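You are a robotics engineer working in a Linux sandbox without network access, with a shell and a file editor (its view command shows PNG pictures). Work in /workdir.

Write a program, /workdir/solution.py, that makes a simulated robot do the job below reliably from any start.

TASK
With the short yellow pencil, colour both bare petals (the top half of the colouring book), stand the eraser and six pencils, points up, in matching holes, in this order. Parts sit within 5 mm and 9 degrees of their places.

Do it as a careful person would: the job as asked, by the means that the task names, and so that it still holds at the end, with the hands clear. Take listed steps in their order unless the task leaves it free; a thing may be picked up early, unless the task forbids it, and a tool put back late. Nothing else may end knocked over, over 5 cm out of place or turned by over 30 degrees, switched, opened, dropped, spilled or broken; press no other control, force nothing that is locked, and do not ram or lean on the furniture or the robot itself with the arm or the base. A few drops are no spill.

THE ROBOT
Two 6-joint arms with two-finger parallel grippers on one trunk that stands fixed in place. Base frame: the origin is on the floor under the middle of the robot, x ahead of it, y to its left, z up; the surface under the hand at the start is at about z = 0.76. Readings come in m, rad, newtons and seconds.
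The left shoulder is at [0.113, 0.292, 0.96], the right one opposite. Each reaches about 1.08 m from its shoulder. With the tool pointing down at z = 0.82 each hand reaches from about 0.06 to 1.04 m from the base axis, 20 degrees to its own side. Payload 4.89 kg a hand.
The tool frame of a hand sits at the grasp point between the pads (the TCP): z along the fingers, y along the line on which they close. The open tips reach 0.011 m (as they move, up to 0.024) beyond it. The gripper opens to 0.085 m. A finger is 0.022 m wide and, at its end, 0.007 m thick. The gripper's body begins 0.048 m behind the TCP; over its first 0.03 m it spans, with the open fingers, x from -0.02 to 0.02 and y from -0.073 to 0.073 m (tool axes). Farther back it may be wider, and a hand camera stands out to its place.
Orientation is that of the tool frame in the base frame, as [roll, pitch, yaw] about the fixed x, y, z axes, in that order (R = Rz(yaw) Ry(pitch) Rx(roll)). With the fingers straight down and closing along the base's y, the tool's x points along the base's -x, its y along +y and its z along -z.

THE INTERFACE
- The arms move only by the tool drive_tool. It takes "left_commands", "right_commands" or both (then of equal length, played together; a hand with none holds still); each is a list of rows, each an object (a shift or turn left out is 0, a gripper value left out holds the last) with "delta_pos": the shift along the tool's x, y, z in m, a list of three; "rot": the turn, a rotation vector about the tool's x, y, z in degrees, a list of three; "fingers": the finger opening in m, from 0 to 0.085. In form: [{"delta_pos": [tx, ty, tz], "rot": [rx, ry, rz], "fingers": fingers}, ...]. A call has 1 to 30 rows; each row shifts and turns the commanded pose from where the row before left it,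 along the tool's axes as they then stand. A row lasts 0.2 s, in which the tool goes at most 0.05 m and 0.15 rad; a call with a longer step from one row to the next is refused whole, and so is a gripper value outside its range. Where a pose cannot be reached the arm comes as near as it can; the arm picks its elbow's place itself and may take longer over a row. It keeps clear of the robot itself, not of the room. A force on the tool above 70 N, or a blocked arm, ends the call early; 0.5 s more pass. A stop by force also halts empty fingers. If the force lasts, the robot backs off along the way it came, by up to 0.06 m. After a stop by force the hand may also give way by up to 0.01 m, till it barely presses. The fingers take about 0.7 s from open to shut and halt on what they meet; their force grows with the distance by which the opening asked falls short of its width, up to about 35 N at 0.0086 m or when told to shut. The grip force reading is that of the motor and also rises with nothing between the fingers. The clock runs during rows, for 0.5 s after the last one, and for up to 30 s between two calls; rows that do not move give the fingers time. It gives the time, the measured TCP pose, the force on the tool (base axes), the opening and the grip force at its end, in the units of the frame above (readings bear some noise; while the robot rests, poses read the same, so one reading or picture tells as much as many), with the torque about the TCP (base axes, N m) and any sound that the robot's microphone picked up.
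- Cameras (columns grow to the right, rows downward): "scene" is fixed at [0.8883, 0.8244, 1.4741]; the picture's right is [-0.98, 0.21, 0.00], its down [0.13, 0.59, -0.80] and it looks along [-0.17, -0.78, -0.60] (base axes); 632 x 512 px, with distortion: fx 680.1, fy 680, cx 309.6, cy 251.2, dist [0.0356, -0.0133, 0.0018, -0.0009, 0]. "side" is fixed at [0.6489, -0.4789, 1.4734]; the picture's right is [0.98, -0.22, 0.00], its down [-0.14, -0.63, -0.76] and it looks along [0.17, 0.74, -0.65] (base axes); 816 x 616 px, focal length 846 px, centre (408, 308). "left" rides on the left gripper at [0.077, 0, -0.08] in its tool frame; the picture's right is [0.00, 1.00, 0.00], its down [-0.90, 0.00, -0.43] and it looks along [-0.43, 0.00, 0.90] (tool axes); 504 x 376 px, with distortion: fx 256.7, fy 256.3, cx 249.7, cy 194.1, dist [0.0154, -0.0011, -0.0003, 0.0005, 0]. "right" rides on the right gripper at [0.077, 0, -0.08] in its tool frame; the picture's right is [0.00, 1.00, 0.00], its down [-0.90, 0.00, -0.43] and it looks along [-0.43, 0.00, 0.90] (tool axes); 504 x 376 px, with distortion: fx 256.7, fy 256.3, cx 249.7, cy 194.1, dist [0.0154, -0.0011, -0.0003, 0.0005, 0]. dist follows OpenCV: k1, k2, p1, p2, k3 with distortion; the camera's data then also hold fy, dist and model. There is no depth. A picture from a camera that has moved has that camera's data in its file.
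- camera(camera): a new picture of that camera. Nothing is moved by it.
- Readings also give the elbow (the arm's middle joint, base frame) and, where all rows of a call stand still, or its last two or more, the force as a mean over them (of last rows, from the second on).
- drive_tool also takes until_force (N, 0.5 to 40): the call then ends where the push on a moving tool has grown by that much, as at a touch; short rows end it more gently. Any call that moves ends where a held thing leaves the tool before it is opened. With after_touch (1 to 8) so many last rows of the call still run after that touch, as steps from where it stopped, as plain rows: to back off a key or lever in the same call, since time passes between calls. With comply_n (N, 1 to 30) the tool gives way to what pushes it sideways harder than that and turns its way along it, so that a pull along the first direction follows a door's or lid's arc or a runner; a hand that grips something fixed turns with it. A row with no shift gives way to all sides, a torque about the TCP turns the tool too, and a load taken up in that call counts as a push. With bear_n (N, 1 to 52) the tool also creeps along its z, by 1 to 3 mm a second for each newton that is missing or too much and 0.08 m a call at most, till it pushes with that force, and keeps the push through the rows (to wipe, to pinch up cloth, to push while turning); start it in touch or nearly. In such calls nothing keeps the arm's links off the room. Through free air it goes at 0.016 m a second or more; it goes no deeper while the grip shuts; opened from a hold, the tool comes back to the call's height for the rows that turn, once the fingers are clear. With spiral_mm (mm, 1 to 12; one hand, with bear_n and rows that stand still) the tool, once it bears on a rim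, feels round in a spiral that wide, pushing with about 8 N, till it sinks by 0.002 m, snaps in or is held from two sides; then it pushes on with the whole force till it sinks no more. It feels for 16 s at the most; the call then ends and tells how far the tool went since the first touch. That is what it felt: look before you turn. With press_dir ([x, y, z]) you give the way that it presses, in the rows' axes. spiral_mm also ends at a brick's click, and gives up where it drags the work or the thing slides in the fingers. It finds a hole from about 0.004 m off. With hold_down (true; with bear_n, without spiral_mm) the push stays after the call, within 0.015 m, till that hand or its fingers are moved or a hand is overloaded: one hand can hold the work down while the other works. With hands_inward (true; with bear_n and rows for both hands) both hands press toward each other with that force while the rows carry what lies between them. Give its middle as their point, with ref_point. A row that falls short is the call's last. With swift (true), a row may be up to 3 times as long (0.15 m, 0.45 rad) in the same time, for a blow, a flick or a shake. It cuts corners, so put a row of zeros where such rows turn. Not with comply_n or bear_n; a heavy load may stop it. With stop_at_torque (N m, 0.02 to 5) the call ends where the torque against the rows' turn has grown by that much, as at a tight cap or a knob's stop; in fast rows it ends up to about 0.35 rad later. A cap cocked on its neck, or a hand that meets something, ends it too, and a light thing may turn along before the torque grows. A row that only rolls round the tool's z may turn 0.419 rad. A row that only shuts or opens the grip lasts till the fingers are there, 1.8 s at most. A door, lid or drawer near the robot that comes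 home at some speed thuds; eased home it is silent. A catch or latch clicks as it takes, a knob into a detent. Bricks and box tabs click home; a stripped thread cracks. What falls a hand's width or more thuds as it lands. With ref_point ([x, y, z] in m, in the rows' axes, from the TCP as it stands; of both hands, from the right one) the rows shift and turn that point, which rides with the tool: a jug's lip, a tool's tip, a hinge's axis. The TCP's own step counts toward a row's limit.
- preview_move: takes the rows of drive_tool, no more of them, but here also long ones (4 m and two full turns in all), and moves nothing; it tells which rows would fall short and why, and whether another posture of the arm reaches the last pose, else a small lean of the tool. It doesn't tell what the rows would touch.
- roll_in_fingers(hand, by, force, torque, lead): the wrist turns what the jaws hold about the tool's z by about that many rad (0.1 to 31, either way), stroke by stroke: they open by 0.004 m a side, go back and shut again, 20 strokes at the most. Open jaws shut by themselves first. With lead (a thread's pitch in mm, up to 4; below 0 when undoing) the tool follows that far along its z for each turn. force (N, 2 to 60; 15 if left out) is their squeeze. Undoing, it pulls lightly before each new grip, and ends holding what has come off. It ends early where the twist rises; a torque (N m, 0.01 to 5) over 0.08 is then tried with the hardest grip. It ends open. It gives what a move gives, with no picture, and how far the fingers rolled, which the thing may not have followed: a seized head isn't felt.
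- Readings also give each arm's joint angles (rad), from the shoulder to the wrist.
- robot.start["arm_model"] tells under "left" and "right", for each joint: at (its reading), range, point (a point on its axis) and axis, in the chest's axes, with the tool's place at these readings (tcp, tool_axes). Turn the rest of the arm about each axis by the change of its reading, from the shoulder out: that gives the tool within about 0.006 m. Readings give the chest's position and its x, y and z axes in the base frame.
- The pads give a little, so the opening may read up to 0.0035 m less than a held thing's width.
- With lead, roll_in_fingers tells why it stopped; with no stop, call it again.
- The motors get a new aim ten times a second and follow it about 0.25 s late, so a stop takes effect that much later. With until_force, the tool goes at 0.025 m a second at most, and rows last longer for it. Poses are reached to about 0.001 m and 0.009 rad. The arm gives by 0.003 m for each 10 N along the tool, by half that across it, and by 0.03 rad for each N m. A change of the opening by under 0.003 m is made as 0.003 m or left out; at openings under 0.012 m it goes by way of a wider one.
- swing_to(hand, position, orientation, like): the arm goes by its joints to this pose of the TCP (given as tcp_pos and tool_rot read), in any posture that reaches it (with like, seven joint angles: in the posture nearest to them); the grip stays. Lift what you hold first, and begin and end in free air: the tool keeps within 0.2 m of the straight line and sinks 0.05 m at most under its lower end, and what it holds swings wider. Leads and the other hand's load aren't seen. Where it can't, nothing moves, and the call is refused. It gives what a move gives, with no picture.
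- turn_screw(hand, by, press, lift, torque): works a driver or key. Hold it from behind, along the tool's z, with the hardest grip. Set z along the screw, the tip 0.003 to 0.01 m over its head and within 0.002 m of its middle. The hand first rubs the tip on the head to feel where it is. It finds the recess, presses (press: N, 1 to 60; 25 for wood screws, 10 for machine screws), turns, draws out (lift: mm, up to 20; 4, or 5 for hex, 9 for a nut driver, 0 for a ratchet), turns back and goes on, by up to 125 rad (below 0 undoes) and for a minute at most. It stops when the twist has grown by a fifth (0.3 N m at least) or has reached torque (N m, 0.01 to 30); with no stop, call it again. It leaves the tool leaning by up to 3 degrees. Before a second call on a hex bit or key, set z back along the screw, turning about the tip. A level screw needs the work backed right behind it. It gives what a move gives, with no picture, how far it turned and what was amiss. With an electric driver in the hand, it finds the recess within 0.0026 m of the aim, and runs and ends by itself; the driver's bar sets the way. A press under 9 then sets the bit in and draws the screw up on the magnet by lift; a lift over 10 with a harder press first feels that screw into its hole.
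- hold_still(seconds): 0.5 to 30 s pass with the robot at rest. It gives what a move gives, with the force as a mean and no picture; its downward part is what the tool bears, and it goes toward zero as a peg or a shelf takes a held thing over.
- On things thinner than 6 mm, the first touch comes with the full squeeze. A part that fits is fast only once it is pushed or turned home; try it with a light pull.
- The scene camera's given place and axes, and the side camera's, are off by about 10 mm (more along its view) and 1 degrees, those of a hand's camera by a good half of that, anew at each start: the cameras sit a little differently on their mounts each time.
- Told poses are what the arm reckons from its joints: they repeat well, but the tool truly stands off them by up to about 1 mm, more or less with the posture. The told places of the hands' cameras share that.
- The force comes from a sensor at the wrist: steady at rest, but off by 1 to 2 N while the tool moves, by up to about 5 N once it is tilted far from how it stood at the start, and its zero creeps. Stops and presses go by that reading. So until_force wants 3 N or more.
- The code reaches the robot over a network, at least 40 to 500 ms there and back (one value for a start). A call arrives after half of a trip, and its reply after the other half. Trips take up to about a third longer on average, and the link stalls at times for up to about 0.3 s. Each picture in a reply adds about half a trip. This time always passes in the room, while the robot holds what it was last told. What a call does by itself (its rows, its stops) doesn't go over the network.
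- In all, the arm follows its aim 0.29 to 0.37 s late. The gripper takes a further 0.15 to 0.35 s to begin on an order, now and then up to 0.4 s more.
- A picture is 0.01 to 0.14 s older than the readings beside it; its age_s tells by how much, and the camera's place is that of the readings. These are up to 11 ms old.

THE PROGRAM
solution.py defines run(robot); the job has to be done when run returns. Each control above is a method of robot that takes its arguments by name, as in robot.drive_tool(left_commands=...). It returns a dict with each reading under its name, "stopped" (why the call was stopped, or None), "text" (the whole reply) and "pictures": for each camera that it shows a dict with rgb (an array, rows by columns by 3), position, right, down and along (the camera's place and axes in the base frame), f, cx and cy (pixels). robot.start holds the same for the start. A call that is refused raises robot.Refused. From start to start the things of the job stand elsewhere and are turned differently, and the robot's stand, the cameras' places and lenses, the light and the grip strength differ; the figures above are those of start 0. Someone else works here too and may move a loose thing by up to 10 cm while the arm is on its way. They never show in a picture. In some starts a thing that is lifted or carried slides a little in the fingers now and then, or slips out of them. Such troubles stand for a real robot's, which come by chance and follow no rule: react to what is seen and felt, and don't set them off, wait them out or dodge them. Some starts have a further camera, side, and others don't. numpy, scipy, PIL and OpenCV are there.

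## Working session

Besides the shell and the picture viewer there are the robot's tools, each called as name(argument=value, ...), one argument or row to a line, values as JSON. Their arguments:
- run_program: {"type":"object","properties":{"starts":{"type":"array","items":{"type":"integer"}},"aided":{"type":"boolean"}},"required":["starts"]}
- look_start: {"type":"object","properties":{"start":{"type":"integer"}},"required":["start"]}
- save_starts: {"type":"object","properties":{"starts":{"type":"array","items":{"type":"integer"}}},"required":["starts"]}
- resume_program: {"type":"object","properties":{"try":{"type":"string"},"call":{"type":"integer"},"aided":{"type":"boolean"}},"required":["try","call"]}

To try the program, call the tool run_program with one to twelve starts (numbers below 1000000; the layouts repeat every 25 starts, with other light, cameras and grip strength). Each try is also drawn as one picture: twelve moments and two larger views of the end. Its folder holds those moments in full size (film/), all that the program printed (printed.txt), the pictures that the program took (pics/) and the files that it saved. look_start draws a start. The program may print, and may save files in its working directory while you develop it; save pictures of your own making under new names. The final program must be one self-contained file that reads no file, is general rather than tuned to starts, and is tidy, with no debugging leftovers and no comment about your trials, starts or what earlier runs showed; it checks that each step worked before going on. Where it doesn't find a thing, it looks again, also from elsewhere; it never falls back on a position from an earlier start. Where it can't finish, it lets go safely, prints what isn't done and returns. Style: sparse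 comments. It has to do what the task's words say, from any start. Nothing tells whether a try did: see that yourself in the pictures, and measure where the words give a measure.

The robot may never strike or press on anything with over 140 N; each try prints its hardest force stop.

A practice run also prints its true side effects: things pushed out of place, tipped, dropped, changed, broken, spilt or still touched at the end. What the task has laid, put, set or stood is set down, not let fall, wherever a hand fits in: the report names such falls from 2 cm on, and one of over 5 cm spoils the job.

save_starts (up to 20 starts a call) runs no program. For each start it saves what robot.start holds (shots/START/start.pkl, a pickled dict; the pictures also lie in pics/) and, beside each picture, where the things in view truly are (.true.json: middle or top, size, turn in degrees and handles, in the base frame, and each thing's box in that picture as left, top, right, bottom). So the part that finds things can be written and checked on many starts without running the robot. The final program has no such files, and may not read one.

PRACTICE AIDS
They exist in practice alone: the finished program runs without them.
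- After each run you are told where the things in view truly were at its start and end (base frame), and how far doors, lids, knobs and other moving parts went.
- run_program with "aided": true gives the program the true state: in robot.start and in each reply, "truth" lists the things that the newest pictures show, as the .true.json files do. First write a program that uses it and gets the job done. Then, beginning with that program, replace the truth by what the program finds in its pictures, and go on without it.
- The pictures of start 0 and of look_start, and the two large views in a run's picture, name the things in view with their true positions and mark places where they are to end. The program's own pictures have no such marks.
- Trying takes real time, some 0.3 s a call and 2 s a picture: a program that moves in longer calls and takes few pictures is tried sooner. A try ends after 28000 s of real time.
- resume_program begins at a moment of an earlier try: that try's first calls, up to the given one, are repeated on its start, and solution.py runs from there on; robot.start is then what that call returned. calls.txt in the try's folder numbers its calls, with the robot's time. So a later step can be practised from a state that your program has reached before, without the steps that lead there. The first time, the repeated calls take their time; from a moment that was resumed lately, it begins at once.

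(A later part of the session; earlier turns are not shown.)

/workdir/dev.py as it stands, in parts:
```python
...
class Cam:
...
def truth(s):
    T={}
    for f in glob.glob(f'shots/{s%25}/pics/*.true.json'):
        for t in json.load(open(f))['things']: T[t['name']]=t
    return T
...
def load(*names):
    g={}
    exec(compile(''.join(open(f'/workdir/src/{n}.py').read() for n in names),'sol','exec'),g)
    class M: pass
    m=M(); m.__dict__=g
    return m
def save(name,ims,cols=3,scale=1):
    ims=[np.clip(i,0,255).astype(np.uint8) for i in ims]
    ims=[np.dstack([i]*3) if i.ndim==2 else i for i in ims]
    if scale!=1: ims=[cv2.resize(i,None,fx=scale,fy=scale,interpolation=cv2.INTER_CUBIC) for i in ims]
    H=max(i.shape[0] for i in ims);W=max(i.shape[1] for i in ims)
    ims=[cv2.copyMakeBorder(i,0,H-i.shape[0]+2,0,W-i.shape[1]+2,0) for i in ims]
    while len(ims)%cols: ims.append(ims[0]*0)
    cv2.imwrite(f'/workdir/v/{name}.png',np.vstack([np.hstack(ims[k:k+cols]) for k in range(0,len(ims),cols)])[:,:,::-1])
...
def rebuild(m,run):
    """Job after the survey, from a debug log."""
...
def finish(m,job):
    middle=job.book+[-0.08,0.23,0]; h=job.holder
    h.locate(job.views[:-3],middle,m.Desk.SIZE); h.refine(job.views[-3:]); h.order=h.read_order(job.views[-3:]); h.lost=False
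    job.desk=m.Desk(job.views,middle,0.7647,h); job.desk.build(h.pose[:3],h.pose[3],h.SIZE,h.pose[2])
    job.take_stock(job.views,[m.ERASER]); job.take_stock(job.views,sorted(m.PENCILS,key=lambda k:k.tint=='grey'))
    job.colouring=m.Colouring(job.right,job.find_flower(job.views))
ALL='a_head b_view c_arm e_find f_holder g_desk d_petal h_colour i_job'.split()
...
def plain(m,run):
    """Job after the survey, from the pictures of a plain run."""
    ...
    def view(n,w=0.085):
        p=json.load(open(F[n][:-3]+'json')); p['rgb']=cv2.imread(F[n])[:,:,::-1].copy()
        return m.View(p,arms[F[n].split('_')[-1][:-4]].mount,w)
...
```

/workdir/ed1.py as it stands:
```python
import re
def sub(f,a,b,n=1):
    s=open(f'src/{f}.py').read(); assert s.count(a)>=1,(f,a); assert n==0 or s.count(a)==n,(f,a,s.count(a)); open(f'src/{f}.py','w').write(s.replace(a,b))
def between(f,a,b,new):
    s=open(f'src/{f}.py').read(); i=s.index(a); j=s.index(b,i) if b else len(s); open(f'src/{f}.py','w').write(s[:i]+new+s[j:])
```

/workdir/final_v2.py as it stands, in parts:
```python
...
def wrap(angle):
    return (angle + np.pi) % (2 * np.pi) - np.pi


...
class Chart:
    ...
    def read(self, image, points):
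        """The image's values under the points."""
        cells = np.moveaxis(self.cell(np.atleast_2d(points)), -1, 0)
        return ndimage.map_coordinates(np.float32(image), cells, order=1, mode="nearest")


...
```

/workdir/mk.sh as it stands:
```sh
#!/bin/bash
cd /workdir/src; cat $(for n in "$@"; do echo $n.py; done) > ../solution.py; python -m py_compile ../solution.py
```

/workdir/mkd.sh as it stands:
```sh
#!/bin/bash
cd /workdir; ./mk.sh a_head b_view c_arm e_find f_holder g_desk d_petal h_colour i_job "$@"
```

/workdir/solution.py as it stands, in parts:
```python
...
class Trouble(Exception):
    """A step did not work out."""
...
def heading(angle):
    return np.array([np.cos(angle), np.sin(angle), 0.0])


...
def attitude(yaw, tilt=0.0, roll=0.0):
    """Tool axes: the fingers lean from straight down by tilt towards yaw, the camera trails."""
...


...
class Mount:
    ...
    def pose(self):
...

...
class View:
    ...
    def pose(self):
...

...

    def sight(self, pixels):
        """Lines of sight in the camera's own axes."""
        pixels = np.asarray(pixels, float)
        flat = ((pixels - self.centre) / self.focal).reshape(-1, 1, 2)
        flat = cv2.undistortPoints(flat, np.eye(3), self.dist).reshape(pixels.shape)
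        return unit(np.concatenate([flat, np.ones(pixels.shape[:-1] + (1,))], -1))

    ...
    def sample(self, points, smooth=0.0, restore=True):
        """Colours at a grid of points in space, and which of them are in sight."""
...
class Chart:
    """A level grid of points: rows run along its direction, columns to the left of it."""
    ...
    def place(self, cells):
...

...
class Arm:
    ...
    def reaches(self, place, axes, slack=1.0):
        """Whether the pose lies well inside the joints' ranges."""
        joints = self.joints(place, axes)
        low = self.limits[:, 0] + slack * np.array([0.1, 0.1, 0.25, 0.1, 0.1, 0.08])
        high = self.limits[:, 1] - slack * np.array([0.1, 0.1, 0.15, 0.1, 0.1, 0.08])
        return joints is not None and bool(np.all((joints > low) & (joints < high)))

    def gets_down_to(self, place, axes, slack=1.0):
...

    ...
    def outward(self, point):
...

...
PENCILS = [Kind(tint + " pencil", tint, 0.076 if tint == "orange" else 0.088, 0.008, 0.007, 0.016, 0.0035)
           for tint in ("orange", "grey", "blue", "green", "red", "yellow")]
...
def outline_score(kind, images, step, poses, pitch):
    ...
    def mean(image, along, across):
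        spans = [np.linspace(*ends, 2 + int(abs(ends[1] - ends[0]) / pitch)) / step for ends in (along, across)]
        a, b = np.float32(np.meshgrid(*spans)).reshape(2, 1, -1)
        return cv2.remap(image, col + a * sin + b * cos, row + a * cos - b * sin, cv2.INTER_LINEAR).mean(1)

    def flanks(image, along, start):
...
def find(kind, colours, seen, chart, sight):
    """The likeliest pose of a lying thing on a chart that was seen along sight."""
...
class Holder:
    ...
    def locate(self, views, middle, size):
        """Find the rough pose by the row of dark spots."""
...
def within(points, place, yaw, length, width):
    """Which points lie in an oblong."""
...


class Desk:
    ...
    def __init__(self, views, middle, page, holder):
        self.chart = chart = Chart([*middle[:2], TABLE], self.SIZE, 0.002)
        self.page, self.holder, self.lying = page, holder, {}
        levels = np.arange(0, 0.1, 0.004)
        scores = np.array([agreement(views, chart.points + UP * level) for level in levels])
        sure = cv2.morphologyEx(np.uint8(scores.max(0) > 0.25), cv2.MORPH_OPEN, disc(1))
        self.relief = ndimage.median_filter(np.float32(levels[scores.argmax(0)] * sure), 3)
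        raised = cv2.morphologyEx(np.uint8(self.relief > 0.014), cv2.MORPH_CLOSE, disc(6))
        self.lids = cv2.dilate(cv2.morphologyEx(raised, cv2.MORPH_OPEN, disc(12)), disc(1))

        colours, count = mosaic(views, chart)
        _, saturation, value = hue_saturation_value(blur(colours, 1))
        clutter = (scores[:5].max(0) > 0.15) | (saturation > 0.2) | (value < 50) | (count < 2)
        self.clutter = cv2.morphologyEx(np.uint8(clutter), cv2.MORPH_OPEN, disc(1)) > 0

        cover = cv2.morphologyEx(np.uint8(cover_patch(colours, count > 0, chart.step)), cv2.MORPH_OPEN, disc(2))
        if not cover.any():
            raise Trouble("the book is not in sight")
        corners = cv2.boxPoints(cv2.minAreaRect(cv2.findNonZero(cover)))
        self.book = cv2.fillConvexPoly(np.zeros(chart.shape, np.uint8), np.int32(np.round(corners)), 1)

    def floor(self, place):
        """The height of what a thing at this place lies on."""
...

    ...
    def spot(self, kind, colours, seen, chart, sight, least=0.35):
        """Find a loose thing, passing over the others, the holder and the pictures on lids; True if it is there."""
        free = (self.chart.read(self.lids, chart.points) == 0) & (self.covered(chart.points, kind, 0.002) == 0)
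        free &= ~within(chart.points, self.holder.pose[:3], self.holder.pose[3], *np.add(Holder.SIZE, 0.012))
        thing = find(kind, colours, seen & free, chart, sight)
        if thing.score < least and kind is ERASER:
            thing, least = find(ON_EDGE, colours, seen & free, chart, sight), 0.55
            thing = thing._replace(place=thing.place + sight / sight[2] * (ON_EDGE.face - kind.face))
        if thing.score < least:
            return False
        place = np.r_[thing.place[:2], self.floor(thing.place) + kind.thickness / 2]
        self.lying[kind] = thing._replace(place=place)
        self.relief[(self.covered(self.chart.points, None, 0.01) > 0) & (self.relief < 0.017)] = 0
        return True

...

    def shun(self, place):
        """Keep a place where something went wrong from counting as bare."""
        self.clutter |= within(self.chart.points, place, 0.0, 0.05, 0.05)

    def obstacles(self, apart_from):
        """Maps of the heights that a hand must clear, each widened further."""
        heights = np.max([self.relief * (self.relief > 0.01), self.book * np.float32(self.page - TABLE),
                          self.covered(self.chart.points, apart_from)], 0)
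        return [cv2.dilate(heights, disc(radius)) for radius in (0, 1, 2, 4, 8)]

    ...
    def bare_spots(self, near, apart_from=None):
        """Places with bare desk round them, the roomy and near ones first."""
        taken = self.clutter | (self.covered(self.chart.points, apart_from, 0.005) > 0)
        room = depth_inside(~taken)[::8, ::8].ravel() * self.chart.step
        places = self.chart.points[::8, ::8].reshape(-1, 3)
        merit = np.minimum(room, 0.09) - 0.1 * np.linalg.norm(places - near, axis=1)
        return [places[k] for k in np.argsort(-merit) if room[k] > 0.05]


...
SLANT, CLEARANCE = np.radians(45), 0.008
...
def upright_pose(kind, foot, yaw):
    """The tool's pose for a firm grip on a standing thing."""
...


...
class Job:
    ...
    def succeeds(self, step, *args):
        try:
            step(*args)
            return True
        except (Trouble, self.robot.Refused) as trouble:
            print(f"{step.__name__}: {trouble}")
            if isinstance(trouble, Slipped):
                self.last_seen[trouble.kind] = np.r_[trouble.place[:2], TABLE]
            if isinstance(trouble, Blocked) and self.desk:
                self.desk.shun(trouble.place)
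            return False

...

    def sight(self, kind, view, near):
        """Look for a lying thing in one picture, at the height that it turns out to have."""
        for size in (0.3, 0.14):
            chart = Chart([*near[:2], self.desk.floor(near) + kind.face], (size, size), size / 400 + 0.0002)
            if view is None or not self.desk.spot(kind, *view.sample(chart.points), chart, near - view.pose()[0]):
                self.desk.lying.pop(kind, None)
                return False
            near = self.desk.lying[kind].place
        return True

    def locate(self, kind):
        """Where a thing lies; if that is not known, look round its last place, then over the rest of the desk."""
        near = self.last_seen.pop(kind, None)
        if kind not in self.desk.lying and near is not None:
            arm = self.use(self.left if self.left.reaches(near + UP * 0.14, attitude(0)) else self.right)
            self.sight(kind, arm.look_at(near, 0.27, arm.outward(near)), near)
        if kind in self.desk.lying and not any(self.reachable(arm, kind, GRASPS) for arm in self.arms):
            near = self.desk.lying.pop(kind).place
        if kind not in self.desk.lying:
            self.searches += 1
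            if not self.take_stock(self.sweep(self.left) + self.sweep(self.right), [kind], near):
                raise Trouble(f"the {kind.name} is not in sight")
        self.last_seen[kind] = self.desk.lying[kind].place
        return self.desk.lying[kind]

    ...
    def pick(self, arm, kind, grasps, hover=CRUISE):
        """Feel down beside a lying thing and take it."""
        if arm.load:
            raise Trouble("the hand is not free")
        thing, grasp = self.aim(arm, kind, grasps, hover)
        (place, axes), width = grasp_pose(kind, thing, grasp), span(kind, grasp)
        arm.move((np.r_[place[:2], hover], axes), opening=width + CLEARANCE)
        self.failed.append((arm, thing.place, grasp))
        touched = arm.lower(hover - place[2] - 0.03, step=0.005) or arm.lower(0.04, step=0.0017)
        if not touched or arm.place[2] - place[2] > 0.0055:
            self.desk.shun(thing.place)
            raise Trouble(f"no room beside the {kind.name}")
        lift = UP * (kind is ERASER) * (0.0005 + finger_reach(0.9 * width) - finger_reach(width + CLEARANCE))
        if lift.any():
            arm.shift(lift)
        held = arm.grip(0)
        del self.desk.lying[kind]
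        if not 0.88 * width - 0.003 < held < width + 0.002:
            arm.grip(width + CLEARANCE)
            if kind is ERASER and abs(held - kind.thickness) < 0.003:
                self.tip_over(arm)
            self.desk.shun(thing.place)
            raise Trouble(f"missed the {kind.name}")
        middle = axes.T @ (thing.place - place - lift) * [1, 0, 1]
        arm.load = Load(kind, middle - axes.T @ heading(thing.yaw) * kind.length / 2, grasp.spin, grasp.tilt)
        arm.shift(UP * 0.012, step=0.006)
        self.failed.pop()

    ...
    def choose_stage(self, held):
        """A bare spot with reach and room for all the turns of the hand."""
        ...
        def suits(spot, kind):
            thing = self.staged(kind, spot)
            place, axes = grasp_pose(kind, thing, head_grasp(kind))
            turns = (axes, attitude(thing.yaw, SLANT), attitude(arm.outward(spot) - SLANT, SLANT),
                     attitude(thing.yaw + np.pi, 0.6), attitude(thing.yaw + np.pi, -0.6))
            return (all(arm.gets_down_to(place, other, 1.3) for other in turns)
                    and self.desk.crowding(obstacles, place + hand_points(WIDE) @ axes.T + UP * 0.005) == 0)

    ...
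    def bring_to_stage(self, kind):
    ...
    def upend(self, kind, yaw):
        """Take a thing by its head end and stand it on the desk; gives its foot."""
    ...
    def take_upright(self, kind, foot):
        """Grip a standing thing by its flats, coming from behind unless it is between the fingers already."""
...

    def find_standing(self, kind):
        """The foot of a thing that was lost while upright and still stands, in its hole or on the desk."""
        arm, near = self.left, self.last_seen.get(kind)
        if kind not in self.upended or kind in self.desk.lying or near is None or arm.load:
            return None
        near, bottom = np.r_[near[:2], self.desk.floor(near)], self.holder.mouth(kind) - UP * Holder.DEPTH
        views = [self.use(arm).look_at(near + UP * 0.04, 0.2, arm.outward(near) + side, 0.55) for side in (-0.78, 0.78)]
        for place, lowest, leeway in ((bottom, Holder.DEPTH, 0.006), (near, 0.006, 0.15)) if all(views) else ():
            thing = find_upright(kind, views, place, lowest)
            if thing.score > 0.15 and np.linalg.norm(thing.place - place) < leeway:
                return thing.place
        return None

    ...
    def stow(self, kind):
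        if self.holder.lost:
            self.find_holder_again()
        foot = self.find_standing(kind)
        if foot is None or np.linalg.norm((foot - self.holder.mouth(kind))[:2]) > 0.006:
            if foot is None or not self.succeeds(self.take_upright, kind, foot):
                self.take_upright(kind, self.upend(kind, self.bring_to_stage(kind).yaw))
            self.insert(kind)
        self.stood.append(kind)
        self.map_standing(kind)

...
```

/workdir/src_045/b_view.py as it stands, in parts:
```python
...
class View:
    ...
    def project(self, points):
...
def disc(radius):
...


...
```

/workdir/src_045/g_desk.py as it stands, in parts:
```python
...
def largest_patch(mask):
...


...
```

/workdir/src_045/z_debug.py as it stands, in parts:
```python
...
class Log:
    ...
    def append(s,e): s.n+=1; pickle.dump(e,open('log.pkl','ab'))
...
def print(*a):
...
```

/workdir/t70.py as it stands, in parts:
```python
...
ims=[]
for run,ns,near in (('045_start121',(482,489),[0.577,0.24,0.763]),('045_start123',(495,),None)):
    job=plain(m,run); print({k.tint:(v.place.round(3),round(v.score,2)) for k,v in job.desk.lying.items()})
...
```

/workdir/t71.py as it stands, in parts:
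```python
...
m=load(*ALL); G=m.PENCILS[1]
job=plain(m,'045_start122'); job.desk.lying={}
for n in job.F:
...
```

run_program(
  starts=[122],
)

```text
start 122: the program ran to its end; ended at 13 s after 39 calls; force stops 0; side effects: none; picture: runs/048_start122/film.png
truly, at the start (base frame, m): short yellow pencil middle [0.715, 0.078, 0.768], turned -157.0 degrees; top half of the colouring book middle [0.746, -0.031, 0.764], turned to -0.0 degrees (shut 0.0, open 178.0); white eraser middle [0.754, 0.148, 0.766], turned 75.0 degrees; short red pencil middle [0.663, 0.2, 0.763], turned 2.0 degrees; short green pencil middle [0.64, 0.159, 0.763], turned 4.0 degrees; short blue pencil middle [0.782, 0.219, 0.763], turned -30.0 degrees; short grey pencil middle [0.54, 0.153, 0.763], turned 59.0 degrees; worn orange pencil middle [0.673, 0.247, 0.763], turned -152.0 degrees; pencil tin lid middle [0.673, 0.39, 0.778], turned to -0.0 degrees (shut 0.0, open 112.0); colouring book middle [0.744, -0.013, 0.761], turned -90.0 degrees; pearl hair pin middle [0.732, -0.16, 0.763], turned -90.0 degrees; blue pencil tin middle [0.675, 0.39, 0.768], turned -90.0 degrees; red fabric rose middle [0.782, -0.189, 0.783], turned -90.0 degrees; pearl hair pin middle [0.643, -0.252, 0.763], turned -20.0 degrees; rubber stamp middle [0.66, 0.59, 0.798], turned -82.0 degrees; white fabric blossom middle [0.742, -0.231, 0.769], turned -90.0 degrees
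truly, at the end (base frame, m): short yellow pencil middle [0.715, 0.078, 0.768], turned -157.0 degrees; top half of the colouring book middle [0.746, -0.031, 0.764], turned to -0.0 degrees (shut 0.0, open 178.0); white eraser middle [0.754, 0.148, 0.766], turned 75.0 degrees; short red pencil middle [0.663, 0.2, 0.763], turned 2.0 degrees; short green pencil middle [0.64, 0.159, 0.763], turned 4.0 degrees; short blue pencil middle [0.782, 0.219, 0.763], turned -30.0 degrees; short grey pencil middle [0.54, 0.153, 0.763], turned 59.0 degrees; worn orange pencil middle [0.673, 0.247, 0.763], turned -152.0 degrees; rubber stamp middle [0.66, 0.59, 0.798], turned -82.0 degrees; sharpener switch middle [0.692, -0.372, 0.87], slid to 0.0 (shut 0.0, open 0.016); electric pencil sharpener middle [0.665, -0.38, 0.812], turned -90.0 degrees; shavings drawer middle [0.647, -0.38, 0.784], slid to 0.0 (shut 0.0, open 0.042); pencil tin lid middle [0.673, 0.39, 0.778], turned to -0.0 degrees (shut 0.0, open 112.0); blue pencil tin middle [0.675, 0.39, 0.768], turned -90.0 degrees; plywood plaque middle [0.66, -0.695, 0.762], turned -84.0 degrees; pearl hair pin middle [0.643, -0.252, 0.763], turned -20.0 degrees
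truly, parts that move: top half of the colouring book turns from 0 (shut) to 178 (open) degrees: -0 at the start, -0 to -0 on the way, -0 at the end; pencil tin lid turns from 0 (shut) to 112 (open) degrees: -0 at the start, -0 to -0 on the way, -0 at the end; sharpener switch slides from 0 (shut) to 16 (open) mm: 0 at the start, 0 to 0 on the way, 0 at the end; shavings drawer slides from 0 (shut) to 42 (open) mm: 0 at the start, 0 to 0 on the way, 0 at the end
r 0.276 0.417 76 0 0 1 2.28 12 right : row 6, 7, 8 (row 6: the arm would meet the other arm; short by 0.14
r 0.276 0.417 76 0 0.6 1 2.33 12 right : row 6, 7, 8 (row 6: the arm would meet the other arm; short by 0.14
r 0.276 0.417 76 1.6 0 1 2.28 12 ok
r 0.276 0.417 76 -1.6 0 1 2.28 12 right : row 6, 7, 8 (row 6: the arm would meet the other arm; short by 0.17
r 0.36 0.0 54 0 0 1 2.3 8 ok
r 0.36 0.0 54 0 0.6 1 2.52 8 ok
r 0.36 0.0 54 1.6 0 1 2.3 10 ok
r 0.36 0.0 54 -1.6 0 1 2.3 8 ok
r 0.36 0.15 62 0 0 1 2.27 8 ok
r 0.36 0.15 62 0 0.6 1 2.39 8 ok
r 0.36 0.15 62 1.6 0 1 2.27 10 ok
r 0.36 0.15 62 -1.6 0 1 2.27 8 ok
r 0.36 0.3 67 0 0 1 2.26 10 ok
r 0.36 0.3 67 0 0.6 1 2.33 10 ok
r 0.36 0.3 67 1.6 0 1 2.26 10 ok
r 0.36 0.3 67 -1.6 0 1 2.26 10 ok
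r 0.42 0.1 55 0 0 1 2.24 8 ok
r 0.42 0.1 55 0 0.6 1 2.37 8 ok
r 0.42 0.1 55 1.6 0 1 2.24 10 ok
r 0.42 0.1 55 -1.6 0 1 2.24 8 ok
r 0.42 0.25 62 0 0 1 2.23 10 ok
r 0.42 0.25 62 0 0.6 1 2.31 10 ok
r 0.42 0.25 62 1.6 0 1 2.23 10 ok
r 0.42 0.25 62 -1.6 0 1 2.23 10 ok
r 0.5 0.3 59 0 0 1 2.2 10 ok
r 0.5 0.3 59 0 0.6 1 2.25 10 ok
r 0.5 0.3 59 1.6 0 1 2.2 10 ok
r 0.5 0.3 59 -1.6 0 1 2.2 10 ok
0.6 0.4 out of reach
r 0.6 0.4 57 0 0.6 1 2.2 12 ok
0.6 0.4 out of reach
0.6 0.4 out of reach
l 0.276 0.417 -76 0 0.6 1 2.33 12 left : row 6, 7, 8 (row 6: the arm would meet the other arm; short by 0.142
l 0.36 0.0 -54 0 0.6 1 2.52 8 ok
l 0.36 0.15 -62 0 0.6 1 2.39 8 ok
l 0.36 0.3 -67 0 0.6 1 2.33 10 ok
l 0.42 0.1 -55 0 0.6 1 2.37 8 ok
l 0.42 0.25 -62 0 0.6 1 2.31 10 ok
l 0.5 0.3 -59 0 0.6 1 2.25 10 ok
l 0.6 0.4 -57 0 0.6 1 2.2 12 ok
```

```bash
cd /workdir && cat > t72.py <<'E'
from dev import *
m=load(*ALL); ims=[]
for f in sorted(glob.glob('runs/*/end.pkl')):
    D=pickle.load(open(f,'rb')); d=D.get('desk'); s=int(f.split('start')[1].split('/')[0])
    if not d: continue
    bx=truth(s)['top half of the colouring book']['centre'][0]
    bare=m.largest_patch(cv2.morphologyEx(np.uint8(~d['clutter']),cv2.MORPH_OPEN,m.disc(10))>0)
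    first=bare.argmax(0)[bare.any(0)]*0.002+d['origin'][0]-bx
    print(f.split('/')[1],bx,np.percentile(first,[0,10,25,50]).round(3),round(d['origin'][0]-bx,3))
    ims.append(np.dstack([d['clutter']*255,bare*160,bare*160])[::2,::2])
save('a',ims[-24:],6)
E
python t72.py
```

```text
018_start12 0.796 [-0.415 -0.413 -0.411 -0.409] -0.481
018_start16 0.796 [-0.41  -0.41  -0.408 -0.406] -0.48
018_start2 0.896 [-0.416 -0.412 -0.41  -0.408] -0.474
018_start23 0.846 [-0.416 -0.414 -0.412 -0.41 ] -0.472
018_start4 0.896 [-0.412 -0.41  -0.408 -0.408] -0.486
018_start9 0.896 [-0.416 -0.414 -0.412 -0.41 ] -0.476
019_start28 0.796 [-0.415 -0.411 -0.411 -0.409] -0.485
019_start30 0.846 [-0.416 -0.41  -0.41  -0.41 ] -0.484
019_start32 0.746 [-0.415 -0.415 -0.411 -0.409] -0.471
019_start33 0.846 [-0.415 -0.415 -0.413 -0.409] -0.473
019_start35 0.846 [-0.415 -0.411 -0.411 -0.409] -0.481
019_start38 0.746 [-0.415 -0.411 -0.41  -0.409] -0.485
019_start45 0.796 [-0.416 -0.412 -0.41  -0.41 ] -0.482
019_start49 0.796 [-0.415 -0.415 -0.411 -0.411] -0.477
023_start53 0.796 [-0.415 -0.411 -0.411 -0.409] -0.477
023_start55 0.846 [-0.416 -0.41  -0.41  -0.408] -0.474
023_start56 0.796 [-0.416 -0.412 -0.412 -0.41 ] -0.484
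023_start61 0.76 [-0.431 -0.429 -0.429 -0.425] -0.475
023_start64 0.846 [-0.416 -0.412 -0.41  -0.41 ] -0.48
023_start67 0.846 [-0.415 -0.411 -0.411 -0.409] -0.477
023_start68 0.796 [-0.416 -0.412 -0.412 -0.408] -0.478
023_start69 0.811 [-0.431 -0.431 -0.429 -0.425] -0.481
029_start61 0.76 [-0.431 -0.431 -0.429 -0.425] -0.475
029_start65 0.896 [-0.415 -0.413 -0.411 -0.409] -0.475
029_start67 0.846 [-0.417 -0.411 -0.411 -0.409] -0.477
029_start71 0.846 [-0.412 -0.41  -0.41  -0.408] -0.484
029_start72 0.746 [-0.416 -0.416 -0.412 -0.41 ] -0.474
029_start77 0.896 [-0.415 -0.411 -0.411 -0.407] -0.479
029_start79 0.896 [-0.416 -0.41  -0.41  -0.408] -0.484
029_start84 0.896 [-0.415 -0.411 -0.411 -0.411] -0.475
035_start100 0.896 [-0.414 -0.41  -0.408 -0.408] -0.478
035_start101 0.796 [-0.417 -0.415 -0.411 -0.409] -0.479
035_start102 0.896 [-0.415 -0.415 -0.411 -0.409] -0.481
035_start103 0.796 [-0.417 -0.415 -0.411 -0.411] -0.481
035_start105 0.846 [-0.414 -0.412 -0.41  -0.408] -0.482
035_start56 0.796 [-0.416 -0.414 -0.412 -0.41 ] -0.484
035_start79 0.896 [-0.416 -0.41  -0.41  -0.408] -0.484
035_start84 0.896 [-0.415 -0.411 -0.411 -0.409] -0.475
037_start100 0.896 [-0.414 -0.41  -0.408 -0.408] -0.478
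037_start56 0.796 [-0.416 -0.414 -0.412 -0.41 ] -0.484
037_start84 0.896 [-0.415 -0.411 -0.411 -0.409] -0.475
044_start1005 0.846 [-0.416 -0.41  -0.41  -0.408] -0.482
044_start1019 0.811 [-0.432 -0.428 -0.426 -0.424] -0.476
044_start1050 0.896 [-0.416 -0.412 -0.41  -0.408] -0.474
044_start1057 0.746 [-0.416 -0.416 -0.414 -0.41 ] -0.478
044_start115 0.896 [-0.415 -0.411 -0.411 -0.409] -0.481
044_start32 0.746 [-0.415 -0.415 -0.411 -0.409] -0.471
```

View /workdir/v/a.png

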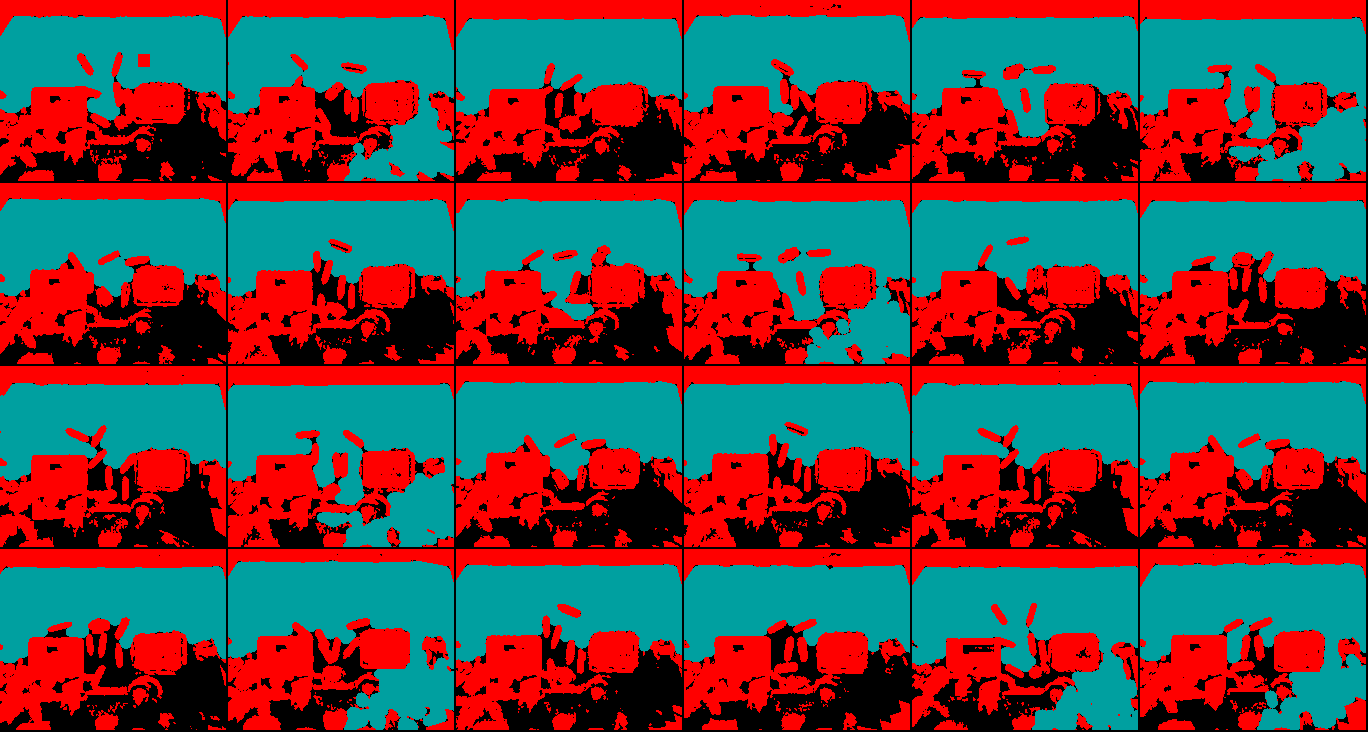

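```bash
cd /workdir && cat > ed70.py <<'E'
from ed1 import *
sub('e_find','''        return cv2.remap(image, col + a * sin + b * cos, row + a * cos - b * sin, cv2.INTER_LINEAR).mean(1)
''','''        cells = col + a * sin + b * cos, row + a * cos - b * sin
        return cv2.remap(image, *cells, cv2.INTER_LINEAR, borderMode=cv2.BORDER_REPLICATE).mean(1)
''')
sub('g_desk','self.page, self.holder, self.lying = page, holder, {}','self.page, self.holder, self.lying, self.shunned = page, holder, {}, []')
sub('g_desk','''        self.clutter = cv2.morphologyEx(np.uint8(clutter), cv2.MORPH_OPEN, disc(1)) > 0
''','''        self.clutter = cv2.morphologyEx(np.uint8(clutter), cv2.MORPH_OPEN, disc(1)) > 0
        bare = largest_patch(cv2.morphologyEx(np.uint8(~self.clutter), cv2.MORPH_OPEN, disc(10)) > 0)
        if not bare.any():
            raise Trouble("the desk's top is unclear")
        self.front = chart.points[bare][:, 0].min() + 0.012
''')
sub('g_desk','''        """Find a loose thing, passing over the others, the holder and the pictures on lids; True if it is there."""
''','''        """Find a loose thing on the desk, passing over the others, the holder and pictures on lids; True if found."""
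''')
sub('g_desk','''        thing = find(kind, colours, seen & free, chart, sight)
''','''        free &= chart.points[..., 0] > self.front
        thing = find(kind, colours, seen & free, chart, sight)
''')
between('g_desk','    def shun(self','    def obstacles','')
sub('g_desk','''the roomy and near ones first."""''','''the roomy and near ones first, those of mishaps last."""''')
sub('g_desk','''        return [places[k] for k''','''        merit -= 0.1 * sum(within(places, place, 0.0, 0.15, 0.15) for place in self.shunned)
        return [places[k] for k''')
sub('i_job','self.desk.shun(trouble.place)','self.desk.shunned.append(trouble.place)')
sub('i_job','self.desk.shun(thing.place)','self.desk.shunned.append(thing.place)',2)
sub('c_arm','''        """Whether the pose lies well inside the joints' ranges."""
''','''        """Whether the pose lies well inside the joints' ranges, and short of the other arm."""
        if -self.side * self.outward(place) > 1.1:
            return False
''')
between('i_job','    def sight(self','    def locate(self, kind)','''    def sight(self, kind, view, near):
        """Look for a lying thing in one picture: close by, then farther round; a find is measured once more."""
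        def spot(place, size, least):
            chart = Chart([*place[:2], self.desk.floor(place) + kind.face], (size, size), size / 400 + 0.0002)
            return self.desk.spot(kind, *view.sample(chart.points), chart, place - view.pose()[0], least)

        for size, least in ((0.14, 0.6), (0.3, 0.35), (0.14, 0.35)) if view else ():
            if spot(near, size, least) and spot(self.desk.lying[kind].place, 0.14, 0.35):
                return True
        self.desk.lying.pop(kind, None)
        return False

''')
sub('i_job','''            turns = (axes, attitude(thing.yaw, SLANT), attitude(arm.outward(spot) - SLANT, SLANT),
                     attitude(thing.yaw + np.pi, 0.6), attitude(thing.yaw + np.pi, -0.6))
            return (all(arm.gets_down_to(place, other, 1.3) for other in turns)
''','''            poses = [(place, axes)] + [(place, attitude(thing.yaw + np.pi, tilt)) for tilt in (0.6, -0.6)]
            poses += [upright_pose(kind, spot - heading(yaw) * back, yaw)
                      for yaw in (thing.yaw, arm.outward(spot) - SLANT) for back in (0, 0.025)]
            return (all(arm.gets_down_to(*pose) for pose in poses)
''')
sub('i_job','''                self.take_upright(kind, self.upend(kind, self.bring_to_stage(kind).yaw))
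''','''                self.stand_up(kind)
''')
sub('i_job','''    def find_standing(self''','''    def stand_up(self, kind):
        """Get a lying thing upright into the hand; a spot where this fails is shunned."""
        staged = self.bring_to_stage(kind)
        try:
            self.take_upright(kind, self.upend(kind, staged.yaw))
        except Trouble:
            self.desk.shunned.append(staged.place)
            raise

    def find_standing(self''')
E
python ed70.py && ./mkd.sh && grep -n "shun" solution.py && cat > t73.py <<'E'
from dev import *
import time
m=load(*ALL); G=m.PENCILS[1]
for run,ns,near in (('045_start121',(482,485,489,492,502),[0.577,0.24,0.763]),('045_start123',(495,498),[0.5725,0.15,0.763]),('045_start122',(537,540,613,616,627),[0.481,0.251,0.763])):
    job=plain(m,run); print({k.tint:(v.place.round(3),round(v.score,2)) for k,v in job.desk.lying.items()},job.desk.front)
    print('stage',job.choose_stage(m.ERASER))
    job.desk.lying={}
    for n in ns:
        v=job.view(n); ch=m.Chart([*near[:2],0.7635],(0.3,0.3),0.00095); t=time.time()
        print(n,job.sight(G,v,np.array(near)),job.desk.lying.get(G),round(time.time()-t,2),m.find(G,*v.sample(ch.points),ch,near-v.pose()[0]).place)
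E
python t73.py
```

```text
828:        self.page, self.holder, self.lying, self.shunned = page, holder, {}, []
903:        merit -= 0.1 * sum(within(places, place, 0.0, 0.15, 0.15) for place in self.shunned)
1182:                self.desk.shunned.append(trouble.place)
1388:            self.desk.shunned.append(thing.place)
1399:            self.desk.shunned.append(thing.place)
1595:        """Get a lying thing upright into the hand; a spot where this fails is shunned."""
1600:            self.desk.shunned.append(staged.place)
{'sleeve': (array([0.855, 0.143, 0.766]), 0.62), 'orange': (array([0.652, 0.063, 0.764]), 1.3), 'blue': (array([0.782, 0.179, 0.764]), 0.57), 'green': (array([0.785, 0.101, 0.764]), 0.82), 'red': (array([0.69 , 0.149, 0.764]), 1.19), 'yellow': (array([0.733, 0.039, 0.767]), 0.94), 'grey': (array([0.777, 0.217, 0.764]), 0.44)} 0.4418972895863009
stage [0.5739 0.2383 0.76  ]
482 True Sighting(place=array([0.5742, 0.2381, 0.7635]), yaw=np.float64(-0.546598775598298), score=0.9298363924026489) 0.16 [0.5743 0.2381 0.7635]
485 True Sighting(place=array([0.5751, 0.2373, 0.7635]), yaw=np.float64(-0.546598775598298), score=0.7279276251792908) 0.16 [0.5754 0.2371 0.7635]
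489 True Sighting(place=array([0.5745, 0.2378, 0.7635]), yaw=np.float64(-0.5385987755982988), score=0.9490304589271545) 0.16 [0.5744 0.2379 0.7635]
492 True Sighting(place=array([0.5752, 0.2374, 0.7635]), yaw=np.float64(-0.5485987755982986), score=0.7008495926856995) 0.16 [0.5751 0.2374 0.7635]
502 True Sighting(place=array([0.6006, 0.2223, 0.7635]), yaw=np.float64(-0.5615987755982985), score=0.6708123087882996) 0.16 [0.6006 0.2223 0.7635]
{'sleeve': (array([0.883, 0.084, 0.766]), 1.04), 'orange': (array([0.859, 0.01 , 0.764]), 1.17), 'blue': (array([0.869, 0.231, 0.764]), 0.64), 'green': (array([0.783, 0.051, 0.764]), 0.75), 'red': (array([0.748, 0.103, 0.764]), 1.03), 'yellow': (array([0.812, 0.143, 0.764]), 1.17), 'grey': (array([0.636, 0.02 , 0.764]), 0.71)} 0.44244804253261993
stage [0.5724 0.1487 0.76  ]
495 True Sighting(place=array([0.5725, 0.1498, 0.7635]), yaw=np.float64(-0.6840382858376195), score=1.040515422821045) 0.17 [0.5725 0.1498 0.7635]
498 True Sighting(place=array([0.5736, 0.1484, 0.7635]), yaw=np.float64(-0.6880382858376173), score=0.7372886538505554) 0.15 [0.5736 0.1484 0.7635]
{'sleeve': (array([0.754, 0.148, 0.766]), 1.0), 'orange': (array([0.674, 0.248, 0.764]), 1.21), 'blue': (array([0.784, 0.219, 0.764]), 0.61), 'green': (array([0.642, 0.159, 0.764]), 0.88), 'red': (array([0.665, 0.201, 0.764]), 1.04), 'yellow': (array([0.717, 0.079, 0.768]), 1.05), 'grey': (array([0.543, 0.154, 0.764]), 0.58)} 0.3424731343283637
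stage [0.5265 0.0159 0.76  ]
537 True Sighting(place=array([0.4798, 0.2572, 0.7635]), yaw=np.float64(-0.5695987755982994), score=0.9550391435623169) 0.16 [0.4799 0.2572 0.7635]
540 True Sighting(place=array([0.4813, 0.2564, 0.7635]), yaw=np.float64(-0.5745987755983002), score=0.7488833665847778) 0.15 [0.4813 0.2565 0.7635]
613 True Sighting(place=array([0.4799, 0.2574, 0.7635]), yaw=np.float64(-0.5635987755982992), score=0.9767992496490479) 0.16 [0.4798 0.2574 0.7635]
616 True Sighting(place=array([0.4813, 0.2562, 0.7635]), yaw=np.float64(-0.5755987755982979), score=0.7772828936576843) 0.15 [0.4813 0.2562 0.7635]
627 True Sighting(place=array([0.496 , 0.2468, 0.7635]), yaw=np.float64(-0.5845987755982982), score=0.6753618121147156) 0.15 [0.4956 0.2471 0.7635]
```

```bash
cd /workdir && nproc && cat > t74.py <<'E'
from dev import *
import sys
from multiprocessing import Pool
cv2.setNumThreads(1)
m=load(*ALL)
g={}; exec(open('final_v2.py').read(),g)
class M: pass
o=M(); o.__dict__=g
def one(run):
    out=[]
    jobs=[]
    for mod in (m,o):
        j=rebuild(mod,run); finish(mod,j); jobs.append(j)
    a,b=jobs
    for k,kk in zip([m.ERASER]+m.PENCILS,[o.ERASER]+o.PENCILS):
        p,q=a.desk.lying.get(k),b.desk.lying.get(kk)
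        if p is None or q is None or np.linalg.norm(p.place-q.place)>0.002: out.append(f'survey {k.tint} {p} {q}')
    st=[]
    for i in range(4):
        try: s=a.choose_stage(m.ERASER); st.append(s[:2].round(2)); a.desk.shunned.append(s)
        except m.Trouble: st.append(None)
    out.append(f'old {b.choose_stage(o.ERASER)[:2].round(2)} new '+' '.join(map(str,st)))
    n=0; low=9
    for k,e in enumerate(a.log):
        if e[0]=='view' and e[2].split('/')[-1].startswith('pick') and not e[6]:
            tint=e[2].split()[-1]; res=[]
            for mod,j in ((m,a),(o,b)):
                kind=[x for x in [mod.ERASER]+mod.PENCILS if x.tint==tint][0]; v=j.view(k); j.desk.lying={}
                near=np.r_[v.tool_place[:2],0.763]
                z=v.tool_axes[:,2]
                if v.tool_axes[2,0]>0.1: near=near+z*[0.12,0.12,0]*(v.tool_axes[2,0]>0.1)*0
                j.sight(kind,v,near); res.append(j.desk.lying.get(kind))
            p,q=res; n+=1
            if p: low=min(low,p.score)
            if (p is None)!=(q is None) or p and (np.linalg.norm(p.place-q.place)>0.001 or abs(m.wrap(p.yaw-q.yaw))>0.05): out.append(f'\n   view {k} {tint} new {p} old {q}')
    return f'{run} n={n} low={low:.2f} '+' '.join(out)
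runs=[r.split('/')[1] for r in sorted(glob.glob('runs/*/end.pkl')) if r[5:8] in('019','023','029','035','044')]
with Pool(int(sys.argv[1])) as P:
    for r in P.imap(one,runs): print(r,flush=True)
E
OMP_NUM_THREADS=1 timeout 570 python t74.py 4 2>&1 | sed 's/np.float64//g; s/Sighting//g; s/array//g'
```

```text
2
019_start28 n=31 low=0.53 old [0.5  0.16] new [0.5  0.16] [ 0.47 -0.06] [0.58 0.42] [0.46 0.02] 
   view 69 grey new (place=([0.5005, 0.1642, 0.7635]), yaw=(-0.7310382858376183), score=0.9261633157730103) old None
019_start30 n=52 low=0.62 old [0.54 0.23] new [0.54 0.23] [ 0.54 -0.04] [0.52 0.06] [0.62 0.5 ]
019_start32 n=17 low=0.67 old [0.52 0.02] new [0.52 0.02] [0.47 0.1 ] [ 0.52 -0.06] [0.44 0.02]
019_start33 n=16 low=0.67 old [0.56 0.12] new [0.56 0.12] [0.53 0.02] [0.53 0.2 ] [0.63 0.34]
019_start35 n=19 low=0.75 old [0.57 0.08] new [0.57 0.08] [ 0.57 -0.  ] [0.57 0.16] [0.54 0.27]
019_start38 n=15 low=0.66 old [0.47 0.06] new [0.47 0.06] [ 0.4  -0.15] [ 0.39 -0.02] [0.47 0.06]
019_start45 n=17 low=0.79 old [ 0.52 -0.05] new [ 0.52 -0.05] [0.51 0.16] [0.47 0.03] [0.57 0.39]
019_start49 n=17 low=0.69 old [0.51 0.11] new [0.51 0.11] [ 0.48 -0.1 ] [0.58 0.44] [0.45 0.01] 
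   view 63 grey new (place=([0.5112, 0.1112, 0.7635]), yaw=(-0.7837580409572773), score=1.0130506753921509) old None
023_start53 n=17 low=0.61 old [0.5  0.17] new [0.5  0.17] [ 0.48 -0.1 ] [ 0.46 -0.02] [0.58 0.42]
023_start55 n=15 low=0.93 old [0.56 0.03] new [0.56 0.03] [0.55 0.14] [0.55 0.25] [0.56 0.35]
023_start56 n=27 low=0.56 old [0.5  0.06] new [0.5  0.06] [0.57 0.37] [ 0.44 -0.05] [ 0.44 -0.13] 
   view 92 sleeve new (place=([ 0.8585, -0.0639,  0.766 ]), yaw=(-1.3523568165555773), score=0.5556231141090393) old None
023_start61 n=33 low=0.73 old [ 0.52 -0.01] new [ 0.52 -0.01] [0.44 0.02] [ 0.49 -0.09] [ 0.41 -0.06] 
   view 282 green new (place=([0.4262, 0.1475, 0.7635]), yaw=(-0.8117580409572795), score=1.1473478078842163) old (place=([0.427 , 0.1467, 0.7635]), yaw=(-0.8117580409572795), score=1.1481891870498657)
```

```bash
cd /workdir && cat > t75.py <<'E'
from dev import *
m=load(*ALL); j=rebuild(m,'023_start56'); v=j.view(92); i=v.rgb.copy()
p=np.array([0.8585,-0.0639,0.772]); h=m.heading(-1.352)
for s in (-0.031,0,0.031): cv2.circle(i,tuple(int(x) for x in v.project(p+s*h)),3,(0,255,0),1)
save('a',[i],1,2); print(v.tool_place)
E
python t75.py; grep -n "sleeve" runs/023_start56/trace.txt | sed -n 1,60p | cut -c1-150 | grep -n "spot\|PRINT" | tail -22
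```

```text
[ 0.8632 -0.0374  0.9012]
1:7:t81     spot sleeve # # 0.1800 -> True ([ 0.8354 -0.0299  0.766 ],-1.2086,0.5648)
6:108:t284   spot sleeve # # -> True ([ 0.834  -0.0321  0.766 ],-1.3534,1.3915)
7:109:t284   spot sleeve # # -> True ([ 0.8339 -0.0317  0.766 ],-1.3594,1.3961)
12:117:t298   spot sleeve # # -> True ([ 0.8591 -0.0629  0.766 ],-1.3534,0.6977)
13:118:t298   spot sleeve # # -> True ([ 0.8587 -0.0625  0.766 ],-1.4324,0.7066)
15:120:t299   spot sleeve # # -> True ([ 0.8623 -0.0466  0.766 ],1.1079,0.5912)
16:121:t299   spot sleeve # # -> True ([ 0.8583 -0.063   0.766 ],-1.4554,0.6871)
21:129:t309   spot sleeve # # -> True ([ 0.8626 -0.0465  0.766 ],1.0932,0.5822)
22:130:t309   spot sleeve # # -> True ([ 0.8581 -0.063   0.766 ],-1.4861,0.6320)
27:138:t320   spot sleeve # # -> True ([ 0.8626 -0.0458  0.766 ],1.0942,0.5822)
28:139:t320   spot sleeve # # -> True ([ 0.8583 -0.0624  0.766 ],-1.4264,0.6449)
33:147:t330   spot sleeve # # -> True ([ 0.8624 -0.0467  0.766 ],1.0999,0.5669)
34:148:t330   spot sleeve # # -> True ([ 0.8623 -0.0465  0.766 ],1.1099,0.5820)
40:155:t338   spot sleeve # # -> True ([ 0.8612 -0.0434  0.766 ],1.0969,0.4367)
41:156:t338   spot sleeve # # -> True ([ 0.8613 -0.0433  0.766 ],1.0952,0.4378)
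46:164:t349   spot sleeve # # -> True ([ 0.8591 -0.0592  0.766 ],-1.3891,0.4881)
47:165:t349   spot sleeve # # -> True ([ 0.8612 -0.0429  0.766 ],1.1359,0.4379)
52:173:t362   spot sleeve # # -> True ([ 0.8583 -0.0595  0.766 ],-1.4041,0.4962)
53:174:t362   spot sleeve # # -> True ([ 0.8583 -0.0595  0.766 ],-1.4031,0.4852)
55:176:t364   spot sleeve # # -> True ([ 0.8571 -0.0605  0.766 ],-1.4321,0.5879)
56:177:t364   spot sleeve # # -> True ([ 0.8571 -0.0608  0.766 ],-1.4351,0.5836)
```

View /workdir/v/a.png

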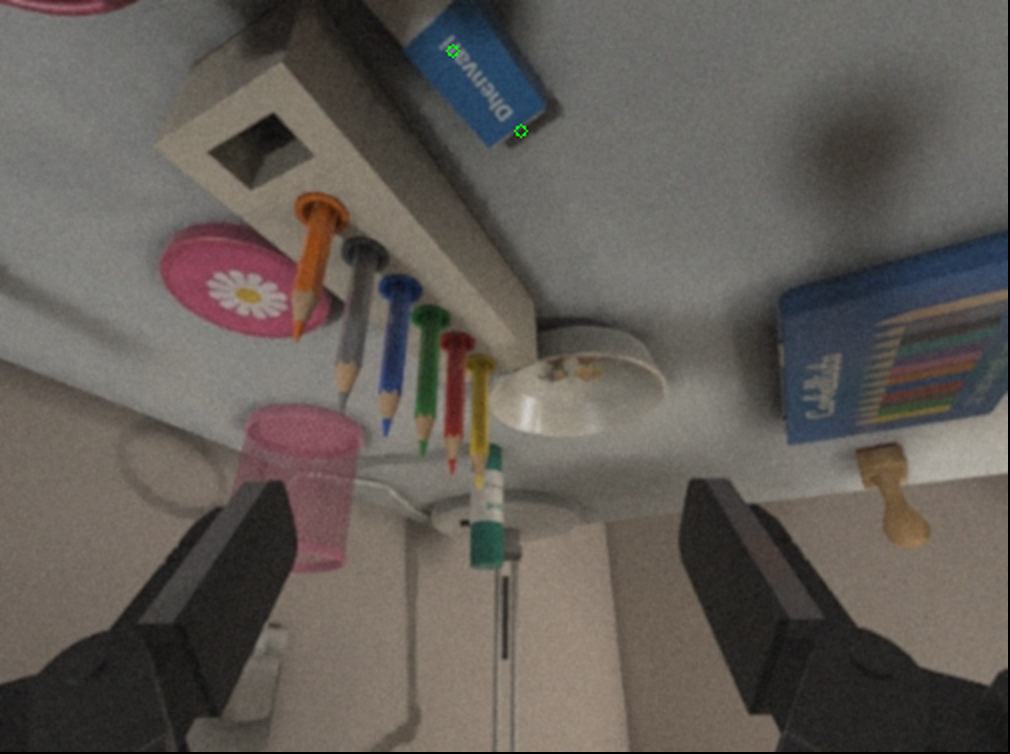

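```bash
cd /workdir && ./mkd.sh && awk 'length>120' solution.py; ./mkd.sh z_debug
```

```text
(no output)
```

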